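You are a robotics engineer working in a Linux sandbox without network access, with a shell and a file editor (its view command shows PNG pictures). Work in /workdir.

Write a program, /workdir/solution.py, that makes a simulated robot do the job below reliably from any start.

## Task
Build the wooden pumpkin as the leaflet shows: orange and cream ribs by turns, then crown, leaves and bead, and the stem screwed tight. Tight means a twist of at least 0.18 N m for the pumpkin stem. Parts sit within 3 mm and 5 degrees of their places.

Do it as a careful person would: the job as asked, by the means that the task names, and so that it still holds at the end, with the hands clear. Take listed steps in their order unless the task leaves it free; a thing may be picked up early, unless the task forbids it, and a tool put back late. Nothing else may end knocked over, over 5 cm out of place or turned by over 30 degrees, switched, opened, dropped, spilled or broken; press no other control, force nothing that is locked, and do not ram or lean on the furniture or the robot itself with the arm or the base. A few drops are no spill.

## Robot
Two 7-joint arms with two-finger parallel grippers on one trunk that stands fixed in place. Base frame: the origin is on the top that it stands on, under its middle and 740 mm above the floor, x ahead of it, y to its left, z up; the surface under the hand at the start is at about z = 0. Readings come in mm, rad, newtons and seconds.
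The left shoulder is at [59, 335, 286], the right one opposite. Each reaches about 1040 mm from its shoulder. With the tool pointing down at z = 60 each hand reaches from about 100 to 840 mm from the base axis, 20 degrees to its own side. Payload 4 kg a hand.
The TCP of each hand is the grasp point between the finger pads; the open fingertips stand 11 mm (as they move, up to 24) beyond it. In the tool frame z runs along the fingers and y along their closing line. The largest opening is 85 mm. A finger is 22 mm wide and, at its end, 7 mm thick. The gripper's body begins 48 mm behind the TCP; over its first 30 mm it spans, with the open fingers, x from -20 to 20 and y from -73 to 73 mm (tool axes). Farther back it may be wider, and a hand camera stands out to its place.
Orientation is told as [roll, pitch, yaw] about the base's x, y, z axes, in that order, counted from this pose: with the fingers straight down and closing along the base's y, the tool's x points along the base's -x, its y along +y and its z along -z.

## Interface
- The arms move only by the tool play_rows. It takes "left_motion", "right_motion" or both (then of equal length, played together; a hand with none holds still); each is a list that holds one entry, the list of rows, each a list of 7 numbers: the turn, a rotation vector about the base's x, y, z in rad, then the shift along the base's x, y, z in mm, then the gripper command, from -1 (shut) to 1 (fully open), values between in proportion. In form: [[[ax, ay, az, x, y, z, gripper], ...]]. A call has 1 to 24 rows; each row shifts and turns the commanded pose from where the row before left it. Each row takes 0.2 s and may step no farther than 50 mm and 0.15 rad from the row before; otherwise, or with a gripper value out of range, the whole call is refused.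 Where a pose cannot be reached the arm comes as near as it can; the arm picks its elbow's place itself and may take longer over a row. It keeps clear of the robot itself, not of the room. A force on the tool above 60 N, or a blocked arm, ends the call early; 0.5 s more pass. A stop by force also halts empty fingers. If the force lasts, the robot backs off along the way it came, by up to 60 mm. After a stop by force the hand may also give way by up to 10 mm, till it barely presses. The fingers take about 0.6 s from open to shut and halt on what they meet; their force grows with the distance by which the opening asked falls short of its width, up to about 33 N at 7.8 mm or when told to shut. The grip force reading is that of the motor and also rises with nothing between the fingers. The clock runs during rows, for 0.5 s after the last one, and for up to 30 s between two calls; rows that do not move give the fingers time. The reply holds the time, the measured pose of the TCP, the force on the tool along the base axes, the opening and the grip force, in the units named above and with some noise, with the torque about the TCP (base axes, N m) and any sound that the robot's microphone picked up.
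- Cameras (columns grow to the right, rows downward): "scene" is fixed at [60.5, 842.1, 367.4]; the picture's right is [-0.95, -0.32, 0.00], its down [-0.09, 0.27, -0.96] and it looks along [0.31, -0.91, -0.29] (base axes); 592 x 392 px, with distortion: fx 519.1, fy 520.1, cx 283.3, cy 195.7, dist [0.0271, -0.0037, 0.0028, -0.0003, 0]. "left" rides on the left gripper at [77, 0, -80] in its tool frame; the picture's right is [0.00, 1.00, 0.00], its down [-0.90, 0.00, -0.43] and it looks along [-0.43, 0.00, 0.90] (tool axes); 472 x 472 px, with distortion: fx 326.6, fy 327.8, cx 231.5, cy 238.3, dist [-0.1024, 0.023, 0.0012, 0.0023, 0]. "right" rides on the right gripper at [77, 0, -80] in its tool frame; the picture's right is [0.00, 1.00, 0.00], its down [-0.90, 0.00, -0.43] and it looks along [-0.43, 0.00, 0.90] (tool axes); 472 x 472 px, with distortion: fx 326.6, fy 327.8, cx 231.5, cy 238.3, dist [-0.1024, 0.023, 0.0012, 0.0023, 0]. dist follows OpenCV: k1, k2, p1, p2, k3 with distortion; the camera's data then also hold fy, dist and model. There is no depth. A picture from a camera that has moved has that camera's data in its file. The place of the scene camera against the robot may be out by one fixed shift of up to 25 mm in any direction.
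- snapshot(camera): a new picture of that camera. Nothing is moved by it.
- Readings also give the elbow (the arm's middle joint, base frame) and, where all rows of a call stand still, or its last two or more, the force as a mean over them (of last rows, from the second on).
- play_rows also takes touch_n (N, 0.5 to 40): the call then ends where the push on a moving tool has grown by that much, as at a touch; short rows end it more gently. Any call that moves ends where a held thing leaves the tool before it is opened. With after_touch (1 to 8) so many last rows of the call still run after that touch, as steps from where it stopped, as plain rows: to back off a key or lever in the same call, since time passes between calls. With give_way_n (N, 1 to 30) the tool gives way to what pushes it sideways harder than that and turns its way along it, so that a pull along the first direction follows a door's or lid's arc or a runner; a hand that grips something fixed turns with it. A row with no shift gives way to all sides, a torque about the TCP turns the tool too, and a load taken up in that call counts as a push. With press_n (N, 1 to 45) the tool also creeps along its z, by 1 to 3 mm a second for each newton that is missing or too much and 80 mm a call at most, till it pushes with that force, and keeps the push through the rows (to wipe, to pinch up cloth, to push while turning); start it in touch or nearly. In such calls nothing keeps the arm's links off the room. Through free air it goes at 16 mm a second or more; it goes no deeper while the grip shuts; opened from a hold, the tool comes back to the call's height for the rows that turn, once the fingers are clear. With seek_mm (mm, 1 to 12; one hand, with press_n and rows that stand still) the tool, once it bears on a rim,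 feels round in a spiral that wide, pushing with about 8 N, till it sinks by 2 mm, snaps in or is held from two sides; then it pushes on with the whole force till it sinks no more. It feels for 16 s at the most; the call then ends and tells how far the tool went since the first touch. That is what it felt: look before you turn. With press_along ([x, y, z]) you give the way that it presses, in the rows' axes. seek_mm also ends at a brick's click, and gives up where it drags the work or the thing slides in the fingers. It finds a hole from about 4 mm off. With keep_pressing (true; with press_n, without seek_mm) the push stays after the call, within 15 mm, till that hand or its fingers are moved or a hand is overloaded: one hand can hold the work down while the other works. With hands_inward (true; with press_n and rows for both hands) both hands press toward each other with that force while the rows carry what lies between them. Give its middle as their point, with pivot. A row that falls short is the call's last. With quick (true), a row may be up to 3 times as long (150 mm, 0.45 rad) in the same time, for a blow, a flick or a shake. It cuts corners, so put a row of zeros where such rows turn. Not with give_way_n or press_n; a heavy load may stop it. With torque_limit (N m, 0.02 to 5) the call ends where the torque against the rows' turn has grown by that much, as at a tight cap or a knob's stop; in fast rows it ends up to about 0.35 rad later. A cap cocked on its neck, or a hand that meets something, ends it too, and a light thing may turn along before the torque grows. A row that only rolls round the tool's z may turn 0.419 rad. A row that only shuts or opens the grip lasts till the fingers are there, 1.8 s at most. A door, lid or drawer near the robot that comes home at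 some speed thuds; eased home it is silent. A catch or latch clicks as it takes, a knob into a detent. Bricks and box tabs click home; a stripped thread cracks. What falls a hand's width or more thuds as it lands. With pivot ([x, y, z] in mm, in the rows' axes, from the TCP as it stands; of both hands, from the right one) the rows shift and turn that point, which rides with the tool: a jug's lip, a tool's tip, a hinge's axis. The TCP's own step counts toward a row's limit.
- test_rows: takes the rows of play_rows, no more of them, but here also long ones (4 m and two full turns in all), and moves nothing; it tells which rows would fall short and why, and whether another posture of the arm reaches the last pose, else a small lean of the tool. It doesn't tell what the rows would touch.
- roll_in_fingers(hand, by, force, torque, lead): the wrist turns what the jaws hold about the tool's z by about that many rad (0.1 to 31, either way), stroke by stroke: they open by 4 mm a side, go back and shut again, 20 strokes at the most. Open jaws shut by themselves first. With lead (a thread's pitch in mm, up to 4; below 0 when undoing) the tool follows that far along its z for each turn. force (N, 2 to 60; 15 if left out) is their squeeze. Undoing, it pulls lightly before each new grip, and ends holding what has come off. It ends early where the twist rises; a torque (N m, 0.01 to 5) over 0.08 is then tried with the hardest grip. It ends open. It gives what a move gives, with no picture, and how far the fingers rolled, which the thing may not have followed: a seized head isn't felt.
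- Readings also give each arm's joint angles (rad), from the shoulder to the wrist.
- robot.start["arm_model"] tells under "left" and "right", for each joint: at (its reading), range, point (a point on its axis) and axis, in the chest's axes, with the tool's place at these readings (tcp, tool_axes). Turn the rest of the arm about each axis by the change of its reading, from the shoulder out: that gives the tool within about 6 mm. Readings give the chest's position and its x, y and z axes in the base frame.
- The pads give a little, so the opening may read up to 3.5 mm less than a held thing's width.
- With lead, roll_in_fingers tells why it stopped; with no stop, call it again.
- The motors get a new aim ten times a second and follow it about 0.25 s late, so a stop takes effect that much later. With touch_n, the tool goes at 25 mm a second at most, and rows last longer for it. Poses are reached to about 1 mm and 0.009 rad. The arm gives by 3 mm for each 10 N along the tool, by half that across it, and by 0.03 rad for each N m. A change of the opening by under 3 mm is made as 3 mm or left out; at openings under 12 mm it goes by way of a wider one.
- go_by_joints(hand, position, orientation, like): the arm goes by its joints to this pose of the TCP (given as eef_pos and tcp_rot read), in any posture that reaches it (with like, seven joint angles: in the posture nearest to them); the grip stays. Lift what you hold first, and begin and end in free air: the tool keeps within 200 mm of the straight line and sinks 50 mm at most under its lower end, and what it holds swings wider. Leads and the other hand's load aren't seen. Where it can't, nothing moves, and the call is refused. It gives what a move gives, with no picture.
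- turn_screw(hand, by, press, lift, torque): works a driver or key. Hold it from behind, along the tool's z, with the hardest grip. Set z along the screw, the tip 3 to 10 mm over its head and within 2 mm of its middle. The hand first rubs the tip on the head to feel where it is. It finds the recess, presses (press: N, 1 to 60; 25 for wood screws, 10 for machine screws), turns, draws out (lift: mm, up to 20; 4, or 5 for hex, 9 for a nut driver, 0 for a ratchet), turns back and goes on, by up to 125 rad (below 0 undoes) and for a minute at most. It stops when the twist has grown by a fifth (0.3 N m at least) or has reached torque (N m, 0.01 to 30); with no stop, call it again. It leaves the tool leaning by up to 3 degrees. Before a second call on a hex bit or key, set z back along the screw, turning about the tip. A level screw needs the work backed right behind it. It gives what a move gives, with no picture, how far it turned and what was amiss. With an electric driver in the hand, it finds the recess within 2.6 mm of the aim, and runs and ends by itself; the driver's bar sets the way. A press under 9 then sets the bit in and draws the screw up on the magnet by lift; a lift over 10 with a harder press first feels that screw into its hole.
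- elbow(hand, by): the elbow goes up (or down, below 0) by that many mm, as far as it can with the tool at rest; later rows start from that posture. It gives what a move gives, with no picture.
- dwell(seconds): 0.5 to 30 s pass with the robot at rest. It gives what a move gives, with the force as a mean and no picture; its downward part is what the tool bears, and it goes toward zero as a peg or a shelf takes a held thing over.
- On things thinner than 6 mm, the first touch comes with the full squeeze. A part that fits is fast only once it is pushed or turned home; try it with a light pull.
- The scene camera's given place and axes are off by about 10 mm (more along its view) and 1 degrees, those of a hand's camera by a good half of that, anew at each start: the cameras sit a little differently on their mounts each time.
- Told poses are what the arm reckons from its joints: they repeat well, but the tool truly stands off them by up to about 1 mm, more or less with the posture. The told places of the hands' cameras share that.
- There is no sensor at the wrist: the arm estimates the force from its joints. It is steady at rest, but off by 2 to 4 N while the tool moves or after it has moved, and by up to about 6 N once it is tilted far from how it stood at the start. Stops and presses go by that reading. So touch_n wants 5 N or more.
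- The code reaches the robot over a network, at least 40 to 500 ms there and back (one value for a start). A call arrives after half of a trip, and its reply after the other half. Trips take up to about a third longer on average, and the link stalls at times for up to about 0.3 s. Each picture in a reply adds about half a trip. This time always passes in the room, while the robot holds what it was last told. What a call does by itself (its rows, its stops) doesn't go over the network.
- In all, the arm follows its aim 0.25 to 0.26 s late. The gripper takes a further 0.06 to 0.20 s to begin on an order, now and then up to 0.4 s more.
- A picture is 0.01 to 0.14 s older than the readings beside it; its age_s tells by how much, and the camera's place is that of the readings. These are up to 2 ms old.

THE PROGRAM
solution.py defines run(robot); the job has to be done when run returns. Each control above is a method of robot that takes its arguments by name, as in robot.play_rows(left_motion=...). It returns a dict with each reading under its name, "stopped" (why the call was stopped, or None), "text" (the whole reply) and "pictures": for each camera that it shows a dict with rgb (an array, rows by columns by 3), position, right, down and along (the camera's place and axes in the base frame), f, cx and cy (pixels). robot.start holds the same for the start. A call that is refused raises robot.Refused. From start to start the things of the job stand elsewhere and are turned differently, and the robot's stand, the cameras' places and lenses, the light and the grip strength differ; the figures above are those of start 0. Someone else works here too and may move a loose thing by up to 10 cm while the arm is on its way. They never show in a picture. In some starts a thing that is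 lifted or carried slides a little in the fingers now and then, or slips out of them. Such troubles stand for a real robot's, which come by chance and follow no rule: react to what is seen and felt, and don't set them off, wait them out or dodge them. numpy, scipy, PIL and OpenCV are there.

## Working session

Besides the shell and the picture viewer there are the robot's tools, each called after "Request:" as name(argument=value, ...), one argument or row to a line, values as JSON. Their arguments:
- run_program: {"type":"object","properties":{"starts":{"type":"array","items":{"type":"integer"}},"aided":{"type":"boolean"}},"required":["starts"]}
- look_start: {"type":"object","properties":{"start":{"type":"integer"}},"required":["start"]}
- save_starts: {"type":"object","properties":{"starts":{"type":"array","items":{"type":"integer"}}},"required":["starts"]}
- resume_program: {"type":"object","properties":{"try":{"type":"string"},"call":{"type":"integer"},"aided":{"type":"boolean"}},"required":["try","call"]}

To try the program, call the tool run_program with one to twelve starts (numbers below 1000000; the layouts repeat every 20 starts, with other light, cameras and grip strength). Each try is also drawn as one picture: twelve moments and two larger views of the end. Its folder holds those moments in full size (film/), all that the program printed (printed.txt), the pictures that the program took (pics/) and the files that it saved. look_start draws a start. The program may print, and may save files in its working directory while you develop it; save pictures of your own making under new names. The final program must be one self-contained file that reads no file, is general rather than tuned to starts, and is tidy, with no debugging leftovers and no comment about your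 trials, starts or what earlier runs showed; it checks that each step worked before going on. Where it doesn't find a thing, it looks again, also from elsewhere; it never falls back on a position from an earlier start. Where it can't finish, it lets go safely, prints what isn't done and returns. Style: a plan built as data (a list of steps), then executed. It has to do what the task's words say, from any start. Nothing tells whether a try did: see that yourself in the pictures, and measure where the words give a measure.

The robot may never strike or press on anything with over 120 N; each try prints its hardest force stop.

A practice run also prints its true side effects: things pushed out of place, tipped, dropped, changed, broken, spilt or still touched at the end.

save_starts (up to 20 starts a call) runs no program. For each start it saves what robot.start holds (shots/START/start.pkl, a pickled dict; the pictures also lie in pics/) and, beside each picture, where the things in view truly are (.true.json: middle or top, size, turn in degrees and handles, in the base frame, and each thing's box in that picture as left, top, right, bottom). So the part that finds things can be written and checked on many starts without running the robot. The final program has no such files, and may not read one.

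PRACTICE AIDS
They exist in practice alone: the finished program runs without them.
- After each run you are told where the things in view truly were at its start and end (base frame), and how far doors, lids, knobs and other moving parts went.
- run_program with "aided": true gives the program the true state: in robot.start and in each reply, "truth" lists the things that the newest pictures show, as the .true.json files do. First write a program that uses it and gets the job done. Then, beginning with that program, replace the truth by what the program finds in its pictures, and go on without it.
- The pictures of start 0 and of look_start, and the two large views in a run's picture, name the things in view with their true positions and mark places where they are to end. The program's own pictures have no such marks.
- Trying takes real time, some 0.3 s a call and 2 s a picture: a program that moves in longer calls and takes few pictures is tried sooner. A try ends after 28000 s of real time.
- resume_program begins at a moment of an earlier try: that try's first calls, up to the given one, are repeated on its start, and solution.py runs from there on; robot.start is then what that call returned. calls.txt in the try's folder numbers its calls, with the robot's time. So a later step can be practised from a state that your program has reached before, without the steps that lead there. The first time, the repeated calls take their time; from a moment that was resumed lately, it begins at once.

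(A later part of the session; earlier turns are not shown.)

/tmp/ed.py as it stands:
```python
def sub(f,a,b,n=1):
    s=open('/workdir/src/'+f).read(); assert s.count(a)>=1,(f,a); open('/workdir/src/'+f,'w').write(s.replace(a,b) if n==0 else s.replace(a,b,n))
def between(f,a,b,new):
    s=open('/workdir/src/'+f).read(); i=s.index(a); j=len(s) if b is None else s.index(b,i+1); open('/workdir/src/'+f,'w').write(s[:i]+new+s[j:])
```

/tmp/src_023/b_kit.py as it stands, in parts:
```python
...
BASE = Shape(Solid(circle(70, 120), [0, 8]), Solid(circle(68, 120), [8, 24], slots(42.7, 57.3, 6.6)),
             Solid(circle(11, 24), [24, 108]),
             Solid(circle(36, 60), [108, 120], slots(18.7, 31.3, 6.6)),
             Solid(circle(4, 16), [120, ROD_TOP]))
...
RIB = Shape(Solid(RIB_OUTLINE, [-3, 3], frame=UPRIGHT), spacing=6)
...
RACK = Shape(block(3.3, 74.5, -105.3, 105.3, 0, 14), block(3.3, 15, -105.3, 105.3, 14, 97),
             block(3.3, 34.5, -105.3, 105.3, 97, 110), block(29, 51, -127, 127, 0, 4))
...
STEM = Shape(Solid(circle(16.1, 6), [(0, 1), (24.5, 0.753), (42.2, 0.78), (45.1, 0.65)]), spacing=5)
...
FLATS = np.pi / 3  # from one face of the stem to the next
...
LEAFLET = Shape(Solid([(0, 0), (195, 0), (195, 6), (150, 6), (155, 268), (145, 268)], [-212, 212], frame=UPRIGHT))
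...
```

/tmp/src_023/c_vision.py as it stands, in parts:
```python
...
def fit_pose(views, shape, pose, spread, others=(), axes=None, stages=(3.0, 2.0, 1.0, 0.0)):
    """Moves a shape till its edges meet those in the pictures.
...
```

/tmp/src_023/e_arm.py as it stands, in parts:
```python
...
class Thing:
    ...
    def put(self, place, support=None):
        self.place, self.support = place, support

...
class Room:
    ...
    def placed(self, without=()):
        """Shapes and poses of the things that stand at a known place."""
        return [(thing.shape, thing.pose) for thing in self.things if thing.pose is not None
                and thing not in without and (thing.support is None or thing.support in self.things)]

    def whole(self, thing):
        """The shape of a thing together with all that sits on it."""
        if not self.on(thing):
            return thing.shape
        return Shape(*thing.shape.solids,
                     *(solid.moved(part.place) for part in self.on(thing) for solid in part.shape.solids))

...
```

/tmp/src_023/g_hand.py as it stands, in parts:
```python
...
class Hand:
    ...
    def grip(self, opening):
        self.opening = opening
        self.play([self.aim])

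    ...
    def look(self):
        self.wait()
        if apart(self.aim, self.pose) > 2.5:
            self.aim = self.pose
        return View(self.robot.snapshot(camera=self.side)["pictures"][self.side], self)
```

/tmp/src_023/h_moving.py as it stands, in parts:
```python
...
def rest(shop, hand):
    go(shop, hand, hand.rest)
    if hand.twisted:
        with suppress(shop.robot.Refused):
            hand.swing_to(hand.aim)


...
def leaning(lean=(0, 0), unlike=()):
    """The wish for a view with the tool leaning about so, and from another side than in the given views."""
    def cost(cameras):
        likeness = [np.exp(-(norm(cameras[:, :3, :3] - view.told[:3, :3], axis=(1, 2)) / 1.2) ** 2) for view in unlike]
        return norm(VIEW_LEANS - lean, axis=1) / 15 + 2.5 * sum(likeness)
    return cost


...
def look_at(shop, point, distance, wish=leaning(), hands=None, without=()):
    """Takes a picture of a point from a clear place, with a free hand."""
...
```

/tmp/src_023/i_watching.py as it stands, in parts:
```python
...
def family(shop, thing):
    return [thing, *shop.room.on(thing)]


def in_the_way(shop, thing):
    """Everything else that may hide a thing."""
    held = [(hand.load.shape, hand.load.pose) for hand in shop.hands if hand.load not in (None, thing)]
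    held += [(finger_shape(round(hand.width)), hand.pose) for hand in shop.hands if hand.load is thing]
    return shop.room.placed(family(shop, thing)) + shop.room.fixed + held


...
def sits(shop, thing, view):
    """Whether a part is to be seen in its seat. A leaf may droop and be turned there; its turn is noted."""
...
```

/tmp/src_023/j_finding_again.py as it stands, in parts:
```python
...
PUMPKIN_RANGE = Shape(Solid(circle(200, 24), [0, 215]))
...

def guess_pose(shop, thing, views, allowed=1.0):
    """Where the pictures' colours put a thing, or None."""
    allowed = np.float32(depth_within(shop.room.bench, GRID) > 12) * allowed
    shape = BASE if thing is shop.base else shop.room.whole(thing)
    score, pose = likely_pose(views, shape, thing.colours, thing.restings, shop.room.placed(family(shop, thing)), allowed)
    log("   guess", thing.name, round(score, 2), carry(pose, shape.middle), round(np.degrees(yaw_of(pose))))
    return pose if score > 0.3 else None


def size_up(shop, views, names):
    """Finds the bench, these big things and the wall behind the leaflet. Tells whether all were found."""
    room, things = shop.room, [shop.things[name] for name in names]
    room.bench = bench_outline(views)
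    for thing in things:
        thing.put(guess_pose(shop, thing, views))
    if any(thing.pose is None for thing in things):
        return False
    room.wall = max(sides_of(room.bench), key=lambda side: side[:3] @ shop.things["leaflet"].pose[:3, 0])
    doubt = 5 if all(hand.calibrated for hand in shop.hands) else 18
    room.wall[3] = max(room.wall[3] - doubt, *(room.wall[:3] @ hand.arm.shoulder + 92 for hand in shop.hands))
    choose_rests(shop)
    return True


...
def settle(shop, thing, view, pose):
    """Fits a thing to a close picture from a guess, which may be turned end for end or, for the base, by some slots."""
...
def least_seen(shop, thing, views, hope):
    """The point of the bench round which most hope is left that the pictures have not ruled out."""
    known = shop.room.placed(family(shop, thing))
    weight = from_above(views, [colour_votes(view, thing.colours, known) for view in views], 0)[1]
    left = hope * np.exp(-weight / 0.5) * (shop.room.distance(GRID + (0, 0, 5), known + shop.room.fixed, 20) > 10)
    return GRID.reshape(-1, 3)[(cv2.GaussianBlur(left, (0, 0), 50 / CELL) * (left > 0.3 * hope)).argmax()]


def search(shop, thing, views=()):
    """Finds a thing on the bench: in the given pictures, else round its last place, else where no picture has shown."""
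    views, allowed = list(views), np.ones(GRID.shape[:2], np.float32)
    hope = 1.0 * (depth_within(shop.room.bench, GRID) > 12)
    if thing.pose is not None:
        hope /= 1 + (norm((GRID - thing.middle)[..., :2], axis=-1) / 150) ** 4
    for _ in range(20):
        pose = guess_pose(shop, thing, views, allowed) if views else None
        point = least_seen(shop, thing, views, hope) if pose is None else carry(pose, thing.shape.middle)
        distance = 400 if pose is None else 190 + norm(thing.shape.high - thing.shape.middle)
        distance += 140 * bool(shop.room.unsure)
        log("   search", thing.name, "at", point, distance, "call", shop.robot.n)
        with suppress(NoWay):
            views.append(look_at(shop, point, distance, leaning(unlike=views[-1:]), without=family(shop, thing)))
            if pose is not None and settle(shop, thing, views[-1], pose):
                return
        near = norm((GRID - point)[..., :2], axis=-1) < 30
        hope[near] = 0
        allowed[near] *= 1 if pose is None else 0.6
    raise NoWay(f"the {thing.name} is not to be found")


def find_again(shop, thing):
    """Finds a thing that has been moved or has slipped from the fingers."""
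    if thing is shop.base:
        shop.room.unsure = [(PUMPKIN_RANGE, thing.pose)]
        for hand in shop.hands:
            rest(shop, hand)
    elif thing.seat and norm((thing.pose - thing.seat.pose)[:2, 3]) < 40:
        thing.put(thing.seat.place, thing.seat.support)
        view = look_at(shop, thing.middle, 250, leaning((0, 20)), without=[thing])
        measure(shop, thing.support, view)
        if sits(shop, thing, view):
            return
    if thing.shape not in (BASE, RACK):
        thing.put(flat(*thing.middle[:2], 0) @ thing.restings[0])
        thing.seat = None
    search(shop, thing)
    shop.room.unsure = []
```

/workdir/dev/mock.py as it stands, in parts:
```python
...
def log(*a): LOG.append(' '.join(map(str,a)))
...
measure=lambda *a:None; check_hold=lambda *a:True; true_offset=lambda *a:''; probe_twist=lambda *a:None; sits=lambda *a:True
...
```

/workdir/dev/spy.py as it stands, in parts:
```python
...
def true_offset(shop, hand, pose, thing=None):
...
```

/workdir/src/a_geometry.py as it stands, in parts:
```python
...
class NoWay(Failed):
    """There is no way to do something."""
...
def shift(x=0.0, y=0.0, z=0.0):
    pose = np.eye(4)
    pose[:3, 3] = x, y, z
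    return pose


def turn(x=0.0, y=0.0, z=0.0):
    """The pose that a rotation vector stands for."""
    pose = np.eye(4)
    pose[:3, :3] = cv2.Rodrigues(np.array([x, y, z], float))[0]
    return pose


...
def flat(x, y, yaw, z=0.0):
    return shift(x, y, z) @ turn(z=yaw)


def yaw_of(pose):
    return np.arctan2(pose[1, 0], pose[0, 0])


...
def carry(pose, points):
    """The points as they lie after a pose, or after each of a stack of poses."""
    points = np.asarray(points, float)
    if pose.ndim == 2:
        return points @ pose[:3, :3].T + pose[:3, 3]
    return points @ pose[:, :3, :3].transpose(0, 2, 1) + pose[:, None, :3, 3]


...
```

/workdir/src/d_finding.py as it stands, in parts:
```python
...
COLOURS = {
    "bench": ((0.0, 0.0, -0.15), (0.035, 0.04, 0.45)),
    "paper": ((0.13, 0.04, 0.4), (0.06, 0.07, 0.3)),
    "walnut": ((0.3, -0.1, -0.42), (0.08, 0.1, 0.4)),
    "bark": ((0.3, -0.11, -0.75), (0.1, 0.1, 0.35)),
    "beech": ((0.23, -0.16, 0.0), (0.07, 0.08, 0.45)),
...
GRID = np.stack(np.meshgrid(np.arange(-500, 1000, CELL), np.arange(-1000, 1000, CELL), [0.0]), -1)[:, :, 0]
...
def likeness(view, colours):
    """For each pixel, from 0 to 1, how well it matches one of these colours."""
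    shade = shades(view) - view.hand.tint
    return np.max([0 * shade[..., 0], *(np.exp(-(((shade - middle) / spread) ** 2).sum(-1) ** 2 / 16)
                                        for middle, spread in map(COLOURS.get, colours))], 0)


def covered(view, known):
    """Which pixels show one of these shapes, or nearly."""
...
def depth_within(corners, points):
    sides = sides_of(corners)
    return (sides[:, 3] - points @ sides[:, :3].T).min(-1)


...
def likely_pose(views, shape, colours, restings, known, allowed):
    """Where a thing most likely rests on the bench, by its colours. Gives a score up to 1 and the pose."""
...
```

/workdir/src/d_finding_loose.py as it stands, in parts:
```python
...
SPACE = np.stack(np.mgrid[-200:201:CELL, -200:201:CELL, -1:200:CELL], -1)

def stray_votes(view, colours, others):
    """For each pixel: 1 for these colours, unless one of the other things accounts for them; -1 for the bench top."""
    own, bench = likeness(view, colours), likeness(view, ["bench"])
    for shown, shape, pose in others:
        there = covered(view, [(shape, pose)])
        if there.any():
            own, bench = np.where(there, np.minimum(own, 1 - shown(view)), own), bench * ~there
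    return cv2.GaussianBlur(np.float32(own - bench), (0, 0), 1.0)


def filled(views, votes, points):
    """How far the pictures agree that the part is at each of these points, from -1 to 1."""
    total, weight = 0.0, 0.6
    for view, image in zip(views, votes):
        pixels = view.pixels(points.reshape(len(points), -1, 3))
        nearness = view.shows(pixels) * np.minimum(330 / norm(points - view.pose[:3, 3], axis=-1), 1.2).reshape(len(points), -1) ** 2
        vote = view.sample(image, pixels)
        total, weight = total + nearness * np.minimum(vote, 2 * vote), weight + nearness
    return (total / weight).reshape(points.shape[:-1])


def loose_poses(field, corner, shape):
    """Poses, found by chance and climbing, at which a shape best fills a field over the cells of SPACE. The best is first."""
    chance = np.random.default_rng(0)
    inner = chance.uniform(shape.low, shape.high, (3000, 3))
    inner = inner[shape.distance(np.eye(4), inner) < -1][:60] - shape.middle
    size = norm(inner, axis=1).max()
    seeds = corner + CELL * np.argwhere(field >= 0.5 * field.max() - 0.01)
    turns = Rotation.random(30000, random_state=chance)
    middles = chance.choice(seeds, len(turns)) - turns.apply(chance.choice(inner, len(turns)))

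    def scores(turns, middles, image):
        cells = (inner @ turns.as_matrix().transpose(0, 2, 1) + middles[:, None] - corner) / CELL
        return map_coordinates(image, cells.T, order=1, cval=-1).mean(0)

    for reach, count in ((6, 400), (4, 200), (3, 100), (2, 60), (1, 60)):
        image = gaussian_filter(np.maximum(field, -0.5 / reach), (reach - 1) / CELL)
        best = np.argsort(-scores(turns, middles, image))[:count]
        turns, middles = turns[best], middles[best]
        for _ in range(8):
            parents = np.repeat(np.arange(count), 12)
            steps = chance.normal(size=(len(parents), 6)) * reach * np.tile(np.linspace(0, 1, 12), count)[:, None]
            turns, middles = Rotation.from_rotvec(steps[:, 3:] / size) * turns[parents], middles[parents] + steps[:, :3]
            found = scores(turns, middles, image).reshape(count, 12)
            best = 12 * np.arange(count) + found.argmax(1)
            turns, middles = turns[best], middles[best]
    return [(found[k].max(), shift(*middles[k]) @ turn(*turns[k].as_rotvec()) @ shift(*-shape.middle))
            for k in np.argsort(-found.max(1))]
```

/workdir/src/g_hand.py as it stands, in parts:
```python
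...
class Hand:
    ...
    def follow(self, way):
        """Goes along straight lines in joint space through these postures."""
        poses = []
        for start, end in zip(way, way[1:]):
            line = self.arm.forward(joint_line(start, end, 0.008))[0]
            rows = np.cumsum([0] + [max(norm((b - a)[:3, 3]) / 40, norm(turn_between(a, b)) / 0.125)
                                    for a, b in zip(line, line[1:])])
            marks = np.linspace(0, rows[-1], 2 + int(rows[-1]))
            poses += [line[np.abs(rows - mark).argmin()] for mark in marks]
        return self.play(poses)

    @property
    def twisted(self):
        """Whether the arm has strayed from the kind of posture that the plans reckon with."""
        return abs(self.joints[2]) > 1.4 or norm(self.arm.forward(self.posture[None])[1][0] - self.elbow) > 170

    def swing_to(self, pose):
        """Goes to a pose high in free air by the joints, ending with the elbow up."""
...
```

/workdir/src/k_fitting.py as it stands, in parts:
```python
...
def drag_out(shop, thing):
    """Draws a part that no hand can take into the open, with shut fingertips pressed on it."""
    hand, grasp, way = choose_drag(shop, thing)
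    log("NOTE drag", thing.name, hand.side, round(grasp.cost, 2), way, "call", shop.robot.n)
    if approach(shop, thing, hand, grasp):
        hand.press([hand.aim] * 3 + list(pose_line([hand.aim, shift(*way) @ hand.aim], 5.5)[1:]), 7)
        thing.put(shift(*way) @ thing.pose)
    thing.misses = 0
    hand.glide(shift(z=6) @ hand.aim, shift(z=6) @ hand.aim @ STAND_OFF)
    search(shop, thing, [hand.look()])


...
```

```bash
cd /workdir; for r in 166 170 171 172 174; do echo == $r; grep -E "stroke|probe" runs/023_start$r/log.txt | cut -c1-150 | awk '/stroke/{s=$0; n++; if(n>=11)print} /probe/{m++; if(m<=22 && $2>24.5)print}'; done | cut -c1-150 | head -120
```

```text
== 166
   stroke 10 21.99 [376.3 -98.5 227.1] 23.1 [-0.5 -2.  -1.1] [-0.02 -0.36 -0.12] False
   stroke 11 24.09 [376.2 -98.5 227.1] 22.8 [ 0.7 -0.8 -1.8] [-0.03 -0.37 -0.1 ] False
   stroke 12 24.88 [376.4 -98.1 227.3] 22.8 [-0.7 -1.5 -2.1] [ 0.13 -0.36 -0.25] True
      probe 24.98 -0.13 -0.18 [-1.1 -1.2 -1.9] 22.8 [-37.0, -115.0, 83.0, [376.0, -98.0, 198.0]]
      probe 25.08 -0.08 -0.08 [-0.7 -1.2 -1.6] 22.8 [-37.0, -121.0, 83.0, [376.0, -98.0, 198.0]]
      probe 25.18 -0.09 -0.14 [-1.5 -0.5 -1.9] 22.8 [-37.0, -126.0, 83.0, [376.0, -98.0, 198.0]]
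      probe 25.28 0.08 0.04 [-0.1  0.2 -1.4] 22.8 [-37.0, -132.0, 82.0, [376.0, -98.0, 198.0]]
      probe 25.38 0.05 0.02 [ 0.  -0.2 -1.5] 22.8 [-37.0, -137.0, 82.0, [376.0, -98.0, 198.0]]
      probe 25.48 -0.01 -0.04 [ 0.1 -0.7 -1.3] 22.8 [-37.0, -143.0, 82.0, [376.0, -98.0, 198.0]]
      probe 25.58 -0.12 -0.16 [-0.1 -1.  -1.6] 22.8 [-37.0, -149.0, 82.0, [376.0, -98.0, 198.0]]
      probe 25.68 -0.07 -0.11 [-0.3 -1.  -0.8] 22.8 [-37.0, -155.0, 82.0, [376.0, -98.0, 198.0]]
      probe 25.78 0.01 -0.05 [-0.3 -1.  -1.1] 22.8 [-37.0, -160.0, 82.0, [376.0, -98.0, 198.0]]
      probe 25.88 0.11 0.07 [-0.5 -0.7 -1.2] 22.8 [-37.0, -166.0, 82.0, [376.0, -98.0, 198.0]]
      probe 25.98 0.0 -0.04 [-0.4 -1.2 -0.4] 23.1 [-37.0, -171.0, 82.0, [376.0, -98.0, 198.0]]
      probe 26.08 0.03 -0.06 [-0.9 -1.3 -1.5] 23.1 [-37.0, -176.0, 82.0, [376.0, -98.0, 198.0]]
      probe 26.18 0.23 0.13 [-0.3 -0.6 -1.7] 23.1 [-37.0, 178.0, 82.0, [376.0, -98.0, 198.0]]
      probe 26.28 0.16 -0.03 [-0.8 -1.3 -1.6] 23.1 [-37.0, 173.0, 82.0, [376.0, -98.0, 198.0]]
      probe 26.38 0.14 0.03 [ 0.1 -1.3 -2.2] 23.4 [-37.0, 168.0, 82.0, [376.0, -98.0, 198.0]]
      probe 26.48 0.07 -0.05 [ 0.6 -1.4 -1.6] 24.5 [-37.0, 166.0, 82.0, [376.0, -98.0, 198.0]]
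      probe 26.58 0.2 0.13 [-0.9 -1.5 -2. ] 25.2 [-37.0, 166.0, 82.0, [376.0, -98.0, 198.0]]
      probe 26.68 0.16 0.07 [-1.  -0.8 -1.4] 25.5 [-37.0, 166.0, 82.0, [376.0, -98.0, 198.0]]
      probe 26.78 0.12 0.05 [-1.3 -0.7 -1.7] 26.2 [-37.0, 166.0, 82.0, [376.0, -98.0, 198.0]]
      probe 26.88 0.08 0.03 [-2.1 -1.1 -1.6] 26.2 [-37.0, 166.0, 82.0, [376.0, -98.0, 198.0]]
      probe 26.98 -0.01 -0.03 [-1.8 -0.6 -1.3] 26.2 [-37.0, 166.0, 82.0, [376.0, -98.0, 198.0]]
      probe 27.08 -0.17 -0.19 [-1.1 -1.2  1.8] 25.9 [-37.0, 166.0, 82.0, [376.0, -98.0, 198.0]]
== 170
   stroke 10 23.04 [376.  270.1 228. ] 23.1 [-7.5  3.2 -0.8] [-0.52 -0.39  0.16] False
   stroke 11 25.13 [376.1 270.2 227.8] 22.8 [-5.3  3.  -0.9] [-0.64 -0.3  -0.03] False
   stroke 12 25.71 [377.4 270.  228. ] 22.8 [-1.4  3.   0.3] [-0.51 -0.13  0.  ] True
      probe 25.81 0.24 0.14 [-2.2  1.8 -0.6] 22.8 [102.0, 106.0, -31.0, [377.0, 271.0, 198.0]]
      probe 25.91 0.21 0.11 [-2.   2.5  0.1] 22.8 [102.0, 100.0, -31.0, [377.0, 271.0, 198.0]]
      probe 26.01 0.13 0.05 [-1.8  2.6 -0.3] 22.8 [102.0, 94.0, -31.0, [377.0, 271.0, 198.0]]
      probe 26.11 0.21 0.13 [-1.8  2.  -0.1] 22.8 [102.0, 90.0, -31.0, [377.0, 271.0, 198.0]]
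      probe 26.21 0.25 0.16 [-1.6  1.5 -0.7] 23.1 [102.0, 84.0, -31.0, [377.0, 271.0, 198.0]]
      probe 26.31 0.36 0.21 [-2.1  2.7 -1.3] 23.1 [102.0, 78.0, -31.0, [377.0, 271.0, 198.0]]
      probe 26.41 0.55 0.4 [-1.2  3.4 -0.7] 23.1 [102.0, 74.0, -31.0, [377.0, 271.0, 198.0]]
      probe 26.51 0.58 0.42 [-2.5  2.3 -1.1] 23.1 [102.0, 68.0, -31.0, [377.0, 271.0, 198.0]]
      probe 26.61 0.53 0.38 [-2.   3.7 -0.3] 23.7 [102.0, 64.0, -32.0, [377.0, 271.0, 198.0]]
      probe 26.71 0.41 0.26 [-3.2  2.7 -2.3] 24.3 [101.0, 62.0, -32.0, [377.0, 271.0, 198.0]]
      probe 26.81 0.35 0.25 [-1.4  2.1 -1.5] 24.9 [99.0, 59.0, -34.0, [378.0, 272.0, 198.0]]
      probe 26.91 0.52 0.38 [-6.4  3.9 -0.2] 25.5 [99.0, 59.0, -34.0, [378.0, 272.0, 198.0]]
      probe 27.01 0.34 0.29 [-5.8  4.1  0.5] 26.1 [99.0, 58.0, -35.0, [378.0, 272.0, 198.0]]
      probe 27.11 0.31 0.25 [-5.8  3.7  1.4] 26.4 [99.0, 58.0, -35.0, [378.0, 272.0, 198.0]]
      probe 27.21 0.23 0.19 [-4.7  1.9  0.5] 26.4 [99.0, 58.0, -35.0, [378.0, 272.0, 198.0]]
      probe 27.31 0.45 0.42 [-1.1  7.3  2.7] 26.1 [99.0, 58.0, -34.0, [378.0, 272.0, 198.0]]
      probe 27.41 0.26 0.24 [1.2 6.2 0.7] 25.5 [99.0, 58.0, -34.0, [378.0, 272.0, 198.0]]
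      probe 27.51 0.07 0.07 [-0.6  8.   1. ] 24.9 [99.0, 58.0, -34.0, [378.0, 272.0, 198.0]]
      probe 27.61 -0.11 -0.1 [-0.4  7.2 -0.1] 24.0 [99.0, 58.0, -34.0, [378.0, 272.0, 198.0]]
      probe 27.71 0.21 0.17 [ 0.4  7.4 -0.4] 22.8 [98.0, 57.0, -35.0, [378.0, 272.0, 198.0]]
      probe 27.81 -0.02 0.12 [1.2 5.  0.7] 23.1 [97.0, 55.0, -36.0, [379.0, 271.0, 198.0]]
      probe 27.91 0.33 0.2 [1.3 3.6 1.4] 24.0 [96.0, 52.0, -37.0, [379.0, 270.0, 198.0]]
   stroke 0 0.52 [377.2 271.8 228.6] 22.8 [-2.2  4.  -0.8] [-0.73 -0.4   0.05] True
   stroke 1 0.52 [377.  271.9 228.7] 22.8 [-2.5  2.8  0.6] [-0.53 -0.44  0.3 ] True
   stroke 2 0.56 [376.9 271.9 228.8] 23.1 [-2.4  3.1 -0.1] [-0.63 -0.39  0.13] True
   stroke 3 0.56 [376.7 272.  229. ] 23.1 [-2.   3.  -0.6] [-0.64 -0.37  0.03] True
   stroke 4 0.56 [376.8 272.3 229. ] 23.1 [-1.9  1.9  0.1] [-0.43 -0.29  0.03] True
   stroke 5 0.58 [376.7 272.4 229.2] 23.1 [-1.7  2.6  0.7] [-0.5  -0.36  0.21] True
   stroke 6 0.58 [376.6 272.5 229.3] 23.1 [-2.1  1.2 -0.1] [-0.36 -0.4   0.14] True
   stroke 7 0.58 [376.5 272.5 229.4] 23.1 [-2.   2.6 -0.9] [-0.59 -0.4   0.15] True
   stroke 8 0.58 [376.4 272.4 229.5] 23.1 [-2.2  1.9 -1.3] [-0.42 -0.34  0.42] True
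   stroke 9 0.58 [376.3 272.5 229.7] 23.1 [-1.   2.2 -0.2] [-0.51 -0.08  0.25] True
   stroke 10 0.62 [376.2 272.6 229.8] 23.1 [-1.4  3.6  0.5] [-0.55 -0.19  0.08] True
   stroke 11 0.62 [376.2 272.6 230. ] 23.1 [-0.6  3.9  0.4] [-0.63 -0.11  0.19] True
   stroke 12 0.62 [376.1 272.8 230.2] 23.1 [-1.1  3.4 -0.4] [-0.68 -0.38  0.02] True
   stroke 13 0.62 [376.1 272.8 230.4] 23.1 [-1.6  3.1 -0.5] [-0.54 -0.25  0.14] True
   stroke 14 0.62 [376.1 272.9 230.7] 23.1 [-2.3  2.3 -1.4] [-0.51 -0.38  0.14] True
   stroke 15 0.65 [375.8 273.  230.9] 23.1 [-2.9  2.8 -2.5] [-0.61 -0.51  0.24] True
   stroke 16 0.65 [375.7 273.  231.1] 23.1 [-1.9  1.5 -1.5] [-0.38 -0.25  0.14] True
   stroke 17 0.65 [375.7 273.1 231.3] 23.7 [-1.1  3.6 -1.2] [-0.77 -0.13  0.2 ] True
   stroke 18 0.68 [375.8 273.2 231.3] 23.7 [-1.6  3.5 -1.2] [-0.75 -0.26  0.09] True
   stroke 19 0.68 [375.8 273.2 231.4] 23.7 [-1.   2.9 -1.7] [-0.52 -0.12  0.04] True
   stroke 20 0.71 [375.9 273.1 231.5] 23.7 [-1.2  1.8 -0.7] [-0.36 -0.11  0.07] True
   stroke 21 0.71 [375.9 273.1 231.6] 23.7 [-0.7  1.4 -1.9] [-0.4  -0.08  0.13] True
   stroke 22 0.71 [376.1 273.1 231.8] 24.0 [-2.4  3.5 -0.8] [-0.48 -0.36  0.11] True
   stroke 23 0.74 [376.2 272.7 231.8] 24.0 [-2.3  3.3 -1.5] [-0.7  -0.4   0.03] True
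   stroke 24 0.74 [376.3 272.7 231.9] 24.0 [-0.9  2.7 -0.4] [-0.56 -0.08  0.07] True
   stroke 25 0.78 [376.4 272.6 232. ] 24.3 [-1.9  3.4  0. ] [-0.76 -0.18  0.13] True
   stroke 26 0.78 [376.5 272.5 232.2] 24.3 [-0.4  2.9 -1.5] [-0.58 -0.22  0.11] True
   stroke 27 0.84 [376.5 272.8 233. ] 24.9 [-2.2  4.  -0.6] [-0.6  -0.42  0.06] True
   stroke 28 0.84 [376.6 272.7 233.1] 24.9 [-2.5  2.5 -1.2] [-0.37 -0.53 -0.02] True
   stroke 29 0.84 [376.8 272.5 233.3] 24.9 [-0.4  3.  -2.3] [-0.46 -0.12 -0.08] True
== 171
   stroke 10 23.04 [229.3   5.4 227.6] 22.8 [0.1 1.7 0.5] [0.1  0.23 0.08] False
   stroke 11 25.13 [229.1   5.2 227.9] 22.8 [-0.9  3.7  0.4] [-0.33  0.13  0.1 ] False
   stroke 12 25.9 [229.4   5.1 228.1] 22.8 [-1.1  1.7  1.3] [-0.17 -0.14  0.08] True
      probe 26.0 0.19 0.14 [-0.4 -0.2  2. ] 22.8 [173.0, -139.0, -138.0, [230.0, 5.0, 198.0]]
      probe 26.1 0.26 0.17 [ 0.5 -0.3 -0.4] 22.8 [173.0, -145.0, -138.0, [230.0, 5.0, 198.0]]
      probe 26.2 0.21 0.16 [ 1.5 -0.5 -1.3] 22.8 [173.0, -151.0, -138.0, [230.0, 5.0, 198.0]]
      probe 26.3 0.17 0.12 [ 0.9 -0.1 -0.7] 22.8 [173.0, -156.0, -138.0, [230.0, 5.0, 198.0]]
      probe 26.4 0.23 0.12 [ 0.7 -0.2  0.8] 22.8 [173.0, -162.0, -138.0, [230.0, 5.0, 198.0]]
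      probe 26.5 0.31 0.2 [ 1.1 -0.8 -0.6] 22.8 [173.0, -167.0, -138.0, [230.0, 5.0, 198.0]]
      probe 26.6 0.34 0.22 [ 0.4 -0.7 -0.3] 23.2 [173.0, -172.0, -138.0, [230.0, 5.0, 198.0]]
      probe 26.7 0.48 0.35 [ 0.6 -0.3  1.4] 23.2 [173.0, -177.0, -138.0, [230.0, 5.0, 198.0]]
      probe 26.8 0.51 0.34 [ 0.6 -1.3  2.2] 23.2 [173.0, 178.0, -138.0, [230.0, 5.0, 198.0]]
      probe 26.9 0.4 0.31 [-0.8 -1.5  2. ] 23.9 [173.0, 176.0, -138.0, [230.0, 5.0, 198.0]]
      probe 27.0 0.38 0.27 [ 0.6 -2.6  1. ] 25.1 [173.0, 176.0, -138.0, [230.0, 5.0, 198.0]]
      probe 27.1 0.34 0.36 [-0.2  2.   2.4] 25.5 [173.0, 176.0, -138.0, [230.0, 5.0, 198.0]]
      probe 27.2 0.32 0.27 [ 1.4 -2.2  2.2] 25.8 [173.0, 175.0, -138.0, [230.0, 5.0, 198.0]]
      probe 27.3 0.3 0.26 [ 1.4 -1.1  0.7] 26.2 [173.0, 175.0, -138.0, [230.0, 5.0, 198.0]]
      probe 27.4 0.2 0.17 [-0.2 -2.3  0.9] 25.8 [173.0, 175.0, -138.0, [230.0, 5.0, 198.0]]
      probe 27.5 0.15 0.12 [-1.  -0.8  0.4] 25.5 [173.0, 175.0, -138.0, [230.0, 5.0, 198.0]]
      probe 27.6 0.11 0.11 [ 2.1 -2.1  0.1] 25.1 [173.0, 175.0, -138.0, [230.0, 5.0, 198.0]]
      probe 27.7 -0.06 -0.06 [ 0.1 -0.8  3. ] 23.9 [173.0, 176.0, -138.0, [230.0, 5.0, 198.0]]
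      probe 27.8 0.05 0.02 [ 1.2 -0.3  2.9] 23.2 [173.0, 176.0, -137.0, [230.0, 5.0, 198.0]]
      probe 27.9 0.44 0.31 [-1.7 -0.8  4.8] 23.2 [173.0, 174.0, -138.0, [230.0, 5.0, 198.0]]
      probe 28.0 0.55 0.4 [ 0.1 -0.2  3.8] 23.2 [173.0, 170.0, -138.0, [230.0, 5.0, 198.0]]
      probe 28.1 0.43 0.33 [ 1.2  0.4 -0.2] 24.3 [173.0, 169.0, -138.0, [230.0, 5.0, 198.0]]
== 172
   stroke 10 20.94 [ 314.7 -209.6  227.3] 23.2 [-2.8 -2.2 -0.4] [-0.04  0.2  -0.1 ] False
   stroke 11 23.04 [ 314.5 -210.1  228.3] 22.7 [-4.5 -1.1 -1.1] [-0.27  0.02 -0.1 ] False
   stroke 12 25.13 [ 314.7 -208.8  227.4] 22.7 [-2.5  1.2 -1.5] [-0.09  0.25 -0.02] False
   stroke 13 25.47 [ 315.7 -207.8  227.7] 22.7 [-1.5  0.  -0.2] [ 0.07 -0.13 -0.1 ] True
      probe 25.57 -0.05 -0.12 [-0.8 -0.1  0. ] 22.7 [-57.0, 48.0, -9.0, [315.0, -208.0, 198.0]]
      probe 25.67 0.09 0.01 [ 1.3  0.6 -0.3] 22.7 [-57.0, 42.0, -9.0, [315.0, -208.0, 198.0]]
      probe 25.77 0.15 0.07 [ 0.4 -0.4  0.8] 22.7 [-57.0, 37.0, -9.0, [315.0, -208.0, 198.0]]
      probe 25.87 0.17 0.07 [ 0.6  0.5 -1.8] 22.7 [-57.0, 31.0, -9.0, [315.0, -208.0, 198.0]]
      probe 25.97 0.15 0.07 [-0.1  1.4 -0.8] 22.7 [-57.0, 25.0, -9.0, [315.0, -208.0, 198.0]]
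      probe 26.07 0.21 0.13 [ 0.3  0.5 -1. ] 22.7 [-57.0, 20.0, -10.0, [315.0, -208.0, 198.0]]
      probe 26.17 0.1 0.03 [ 0.6 -0.3  1.5] 22.7 [-57.0, 14.0, -10.0, [315.0, -208.0, 198.0]]
```

```bash
cd /workdir; cat > /tmp/e1.py <<'EOF'
exec(open('/workdir/dev/ed.py').read())
between('d_finding_loose.py','def stray_votes','def filled','''def stray_votes(view, colours, others):
    """For each pixel: 1 for these colours, -1 for the bench top. Other things (colours, shape, pose) account for theirs."""
    own, bench = likeness(view, colours), likeness(view, ["bench"])
    for shown, shape, pose in [*others, (COLOURS, *view.fingers)]:
        there = covered(view, [(shape, pose)])
        if there.any():
            own, bench = np.maximum(own - there * likeness(view, shown), 0), bench * ~there
    return cv2.GaussianBlur(np.float32(own - bench), (0, 0), 1.0)


''')
between('d_finding_loose.py','def loose_poses','    chance = ','''def loose_poses(field, corner, shape):
    """The few poses, found by chance and climbing, at which a shape best fills a field over SPACE; and the best one's score."""
''')
between('d_finding_loose.py','    return [(found[k].max()',None,'''    poses = []
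    for k in np.argsort(-found.max(1)):
        pose = shift(*middles[k]) @ turn(*turns[k].as_rotvec()) @ shift(*-shape.middle)
        if len(poses) < 4 and all(shape.distance(other, carry(pose, shape.points)).max() > 5 for other in poses):
            poses.append(pose)
    return found.max(), poses


def right_way_up(thing, pose):
    """Of the poses in which a part looks the same, the one that is most like its first way of resting."""
    if thing.shape is RIB:
        return pose
    alike = [turn(z=k * FLATS) for k in range(6)] if thing.shape is STEM else [np.eye(4), shift(z=thing.shape.high[2]) @ turn(x=np.pi)]
    return max((pose @ change for change in alike), key=lambda variant: variant[2, :3] @ thing.restings[0][2, :3])
''')

between('j_finding_again.py','def guess_pose','def size_up','''def guess_pose(shop, thing, views, allowed=1.0):
    """Where the pictures' colours put a thing that rests on the bench, or None."""
    allowed = np.float32(depth_within(shop.room.bench, GRID) > 12) * allowed
    shape, members = shop.room.whole(thing), family(shop, thing)
    colours = {colour for member in members for colour in member.colours}
    score, pose = likely_pose(views, shape, colours, thing.restings, shop.room.placed(members), allowed)
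    log("   guess", thing.name, round(score, 2), carry(pose, shape.middle), round(np.degrees(yaw_of(pose))))
    return pose if score > 0.3 else None


''')
between('j_finding_again.py','def search(shop','def find_again','''def hopes(shop, thing):
    """For each cell of the grid, how likely the thing is there: on the bench, and near its last place."""
    hope = 1.0 * (depth_within(shop.room.bench, GRID) > 12)
    return hope if thing.pose is None else hope / (1 + (norm((GRID - thing.middle)[..., :2], axis=-1) / 150) ** 4)


def search(shop, thing, views=()):
    """Finds a thing on the bench: in the given pictures, else round its last place, else where no picture has shown."""
    views, allowed, hope = list(views), np.ones(GRID.shape[:2], np.float32), hopes(shop, thing)
    for _ in range(16):
        pose = guess_pose(shop, thing, views, allowed) if views else None
        point = least_seen(shop, thing, views, hope) if pose is None else carry(pose, thing.shape.middle)
        distance = 400 if pose is None else 190 + norm(thing.shape.high - thing.shape.middle)
        distance += 140 * bool(shop.room.unsure)
        log("   search", thing.name, "at", point, distance, "call", shop.robot.n)
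        with suppress(NoWay):
            views.append(look_at(shop, point, distance, leaning(unlike=views[-1:]), without=family(shop, thing)))
            if pose is not None and settle(shop, thing, views[-1], pose):
                return
        near = norm((GRID - point)[..., :2], axis=-1) < 30
        hope[near] = 0
        allowed[near] *= 1 if pose is None else 0.6
    raise NoWay(f"the {thing.name} is not to be found")


def strays(shop, part, view):
    """The votes for a part's colours in a picture, where they don't belong to something else."""
    others = [({RACK: ["beech"], LEAFLET: COLOURS}.get(thing.shape, thing.colours), thing.shape, thing.pose)
              for thing in shop.room.things if thing is not part and thing.pose is not None]
    return stray_votes(view, part.colours, others + [(COLOURS, *fixed) for fixed in shop.room.fixed])


def settle_anyhow(shop, part, views, poses):
    """Fits a part to close pictures from several sides: lying flat if it seems to, else from one of these poses."""
    others, middle = in_the_way(shop, part), carry(poses[0], part.shape.middle)
    fits = [fit_pose(views, part.shape, right_way_up(part, pose), (4, 4, 4, 0.1, 0.1, 0.1), others, stages=(4, 3, 2, 1, 0))
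            for pose in poses]
    lying = guess_pose(shop, part, views, np.float32(norm((GRID - middle)[..., :2], axis=-1) < 80))
    if lying is not None:
        fit = fit_pose(views, part.shape, lying, (4, 4, 0, 0, 0, 0.1), others, stages=(4, 3, 2, 1, 0))
        fits.append(fit._replace(share=fit.share + 0.06))
    fit = max(fits, key=lambda fit: fit.share * (fit.count >= 50))
    log("   anyhow", part.name, [(round(f.share, 2), f.count) for f in fits], lying is not None, true_offset(shop, None, fit.pose, part))
    if fit.share > 0.72 and fit.count >= 50:
        part.put(fit.pose)
    return part.place is fit.pose


def search_part(shop, part):
    """Finds a part that may have fallen, and so may lie flat, stand on edge or lean on something."""
    views, votes, close, doubted = [], [], [], []
    hope, point, spotted = hopes(shop, part), part.middle * (1, 1, 0), False
    for _ in range(18):
        log("   search part", part.name, "at", point, spotted, "call", shop.robot.n)
        with suppress(NoWay):
            distance = 200 + norm(part.shape.high - part.shape.middle) if spotted else 400
            views.append(look_at(shop, point, distance, leaning((-20 * spotted, 0), views[-3:]), without=[part]))
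            votes.append(strays(shop, part, views[-1]))
            close += [(point, views[-1])] * spotted
        cells = SPACE + point * (1, 1, 0)
        field = filled(views, votes, cells) * (depth_within(shop.room.bench, cells[:, :, :1]) > 0)
        for spot in doubted:
            field[norm(cells - spot, axis=-1) < 60] *= 0.7
        score, poses = loose_poses(field, cells[0, 0, 0], part.shape)
        hope[norm((GRID - point)[..., :2], axis=-1) < 30] = 0
        spotted = score > 0.2
        point = carry(poses[0], part.shape.middle) if spotted else least_seen(shop, part, views, hope)
        near = [view for target, view in close if norm(target - point) < 90]
        log("      score", round(score, 2), point, len(near))
        if spotted and len(near) >= 2:
            if settle_anyhow(shop, part, near[-3:], poses):
                return
            doubted.append(point)
    raise NoWay(f"the {part.name} is not to be found")


''')
between('j_finding_again.py','def find_again',None,'''def find_again(shop, thing):
    """Finds a thing that has been moved or has slipped from the fingers."""
    if thing is shop.base:
        shop.room.unsure = [(PUMPKIN_RANGE, thing.pose)]
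        for hand in shop.hands:
            rest(shop, hand)
    for hand in shop.hands:
        if hand.load is None:
            hand.grip(85)
    if thing.shape in (BASE, RACK):
        search(shop, thing)
        shop.room.unsure = []
        return
    if thing.seat and norm((thing.pose - thing.seat.pose)[:2, 3]) < 40:
        thing.put(thing.seat.place, thing.seat.support)
        view = look_at(shop, thing.middle, 250, leaning((0, 20)), without=[thing])
        measure(shop, thing.support, view)
        if sits(shop, thing, view):
            return
    thing.put(flat(*thing.middle[:2], 0) @ thing.restings[0])
    thing.seat = None
    search_part(shop, thing)
''')
sub('k_fitting.py','''    search(shop, thing, [hand.look()])
''','''    find_again(shop, thing)
''')
EOF
python /tmp/e1.py; cat dev/off.py; cat dev/mock.py
```

```text
import glob,pickle,sys,time,json
for f in sorted(glob.glob('/workdir/src/*.py')): exec(compile(open(f).read(),f,'exec'))
exec(open('/workdir/dev/stub.py').read())
np.set_printoptions(precision=2, suppress=True, linewidth=200)
def load(run): return pickle.load(open(f'/workdir/runs/{run}/shots.pkl','rb'))
def tool_of(s):
    r=s['read']; P=shift(*r[s['cam']+'_eef_pos']); P[:3,:3]=Rotation.from_euler('xyz',r[s['cam']+'_tcp_rot']).as_matrix()@DOWN[:3,:3]; return P
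def mount(t,deg): return nudge(np.r_[t,radians(deg)])
def crop(view,point,half=50,scale=4,draw=()):
    c=view.pixels(np.array([point],float))[0]; x0,y0=c-half
    M=np.array([[scale,0,-x0*scale],[0,scale,-y0*scale]])
    im=cv2.warpAffine(view.rgb[...,::-1].astype(np.uint8),M,(2*half*scale,)*2,flags=cv2.INTER_CUBIC)
    for shape,pose,*o in draw:
        p,_,_=visible_edges(view,shape,pose,o[0] if o else [])
        for u in (view.pixels(carry(pose,p))-(x0,y0))*scale: cv2.circle(im,tuple(np.round(u).astype(int)),1,(255,255,0),-1)
    return im
def tile(ims,cols):
    ims=list(ims)
    while len(ims)%cols: ims.append(ims[0]*0)
    return np.vstack([np.hstack(ims[i:i+cols]) for i in range(0,len(ims),cols)])
#M0={'left':mount([1.38,2.16,8.42],[-.22,.47,-.01]),'right':mount([-3.48,.47,6.52],[.42,-.06,-.37])}
#def named(run): return {s['name']:View(s['pic'],M0.get(s['cam'],np.eye(4))) for s in load(run)}
def ortho(v,P,xr,yr,z,res,gain=1.5,step=10,outline=None):
    X,Y=np.meshgrid(np.arange(*xr,res),np.arange(yr[1],yr[0],-res)); im=v.sample(np.float32(v.rgb),v.pixels(carry(P,np.stack([X,Y,0*X+z],-1))))
    im=np.ascontiguousarray(np.clip(im[...,::-1]*gain,0,255).astype(np.uint8))
    for a in range(int(np.ceil(xr[0]/step))*step,int(xr[1]),step):
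        x=int(round((a-xr[0])/res)); im[:,x]=im[:,x]*.75+50; cv2.putText(im,str(a),(x+1,10),0,.35,(255,255,255))
    for b in range(int(np.floor(yr[0]/step))*step+step,int(yr[1]),step):
        y=int(round((yr[1]-b)/res)); im[y]=im[y]*.75+50; cv2.putText(im,str(b),(1,y-1),0,.35,(255,255,255))
    if outline is not None: cv2.polylines(im,[np.round(np.c_[outline[:,0]-xr[0],yr[1]-outline[:,1]]/res).astype(np.int32)],True,(255,255,0),1)
    return im
# kinematic mock: plans the whole job for true layouts (optionally with things moved), no vision, no physics
exec(open('/workdir/dev/data.py').read())
LOG=[]
def log(*a): LOG.append(' '.join(map(str,a)))
def play(self,poses,**o):
    if len(poses): self.aim=self.pose=poses[-1]; self.robot.last['time']+=0.2*len(poses)+0.7
    self.width=self.opening if self.opening else getattr(self,'gw',6)
    if 'torque_limit' in o:
        self.strokes=getattr(self,'strokes',0)+1
        if self.strokes>11: return 'torque'
Hand.press=lambda s,p,*a,**k:s.play(p); Hand.play=play; Hand.twisted=False; Hand.look=lambda s:None; Hand.wait=lambda s,*a:None
measure=lambda *a:None; check_hold=lambda *a:True; true_offset=lambda *a:''; probe_twist=lambda *a:None; sits=lambda *a:True
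_close=close_on
def close_on(shop,thing,hand,grasp): hand.gw=grasp.width; _close(shop,thing,hand,grasp)
def enter(shop,hand,place,offset): hand.move(shop.base.pose@place@inv(hand.load.place)); return True
search=lambda *a:None
def mock_shop(s):
    d=pickle.load(open(f'/workdir/shots/{s%20}/start.pkl','rb')); FakeRobot.last={'time':0}; shop=Shop(FakeRobot(d)); P=truth_poses(TRUTHS[s%20])
    for n,p in P.items(): shop.things[n].put(p)
    if 'leaflet' not in P: c=P['cream rack']; shop.things['leaflet'].put(c@shift(290,-200)@turn(z=-np.pi/2))
    u=-P['cream rack'][:3,1]; mid=P['cream rack'][:3,3]+P['cream rack'][:3,0]*290.5; v=np.cross((0,0,1),u)
    shop.room.wall=np.append(u,u@mid+475); shop.room.bench=anticlockwise(np.array([mid+a*u+b*v for a,b in ((-365,-700),(480,-700),(480,700),(-365,700))])[:,:2])
    choose_rests(shop)
    for h in shop.hands: h.aim=h.pose=h.arm.forward(h.rest[None])[0][0]
    return shop
def brief():
    L=[l.split(' call')[0] if ' cost ' in l else '<'+l[:70]+'>' for l in LOG if ' cost ' in l or l.startswith(('MISHAP','NOTE'))]
    return ' '.join(l.replace('orange rib ','o').replace('cream rib ','c').replace(' left cost ','L').replace(' right cost ','R').replace(' to base','').replace(' to ','>').replace(' leaf','') for l in L)
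def mock_run(shop,steps=None):
    try:
        for action,part,details in steps or PLAN: persist(shop,partial(action,shop,shop.things[part],*details),tries=3)
        return 'ok'
    except Failed as e: return 'FAILED '+str(e)
if __name__=='__main__':
  for s in map(int,sys.argv[1:]):
    LOG.clear(); shop=mock_shop(s); t0=time.time(); res=mock_run(shop)
    print(s,res,round(time.time()-t0),'s sim',round(shop.robot.last['time']),'|',brief(),flush=True)
```

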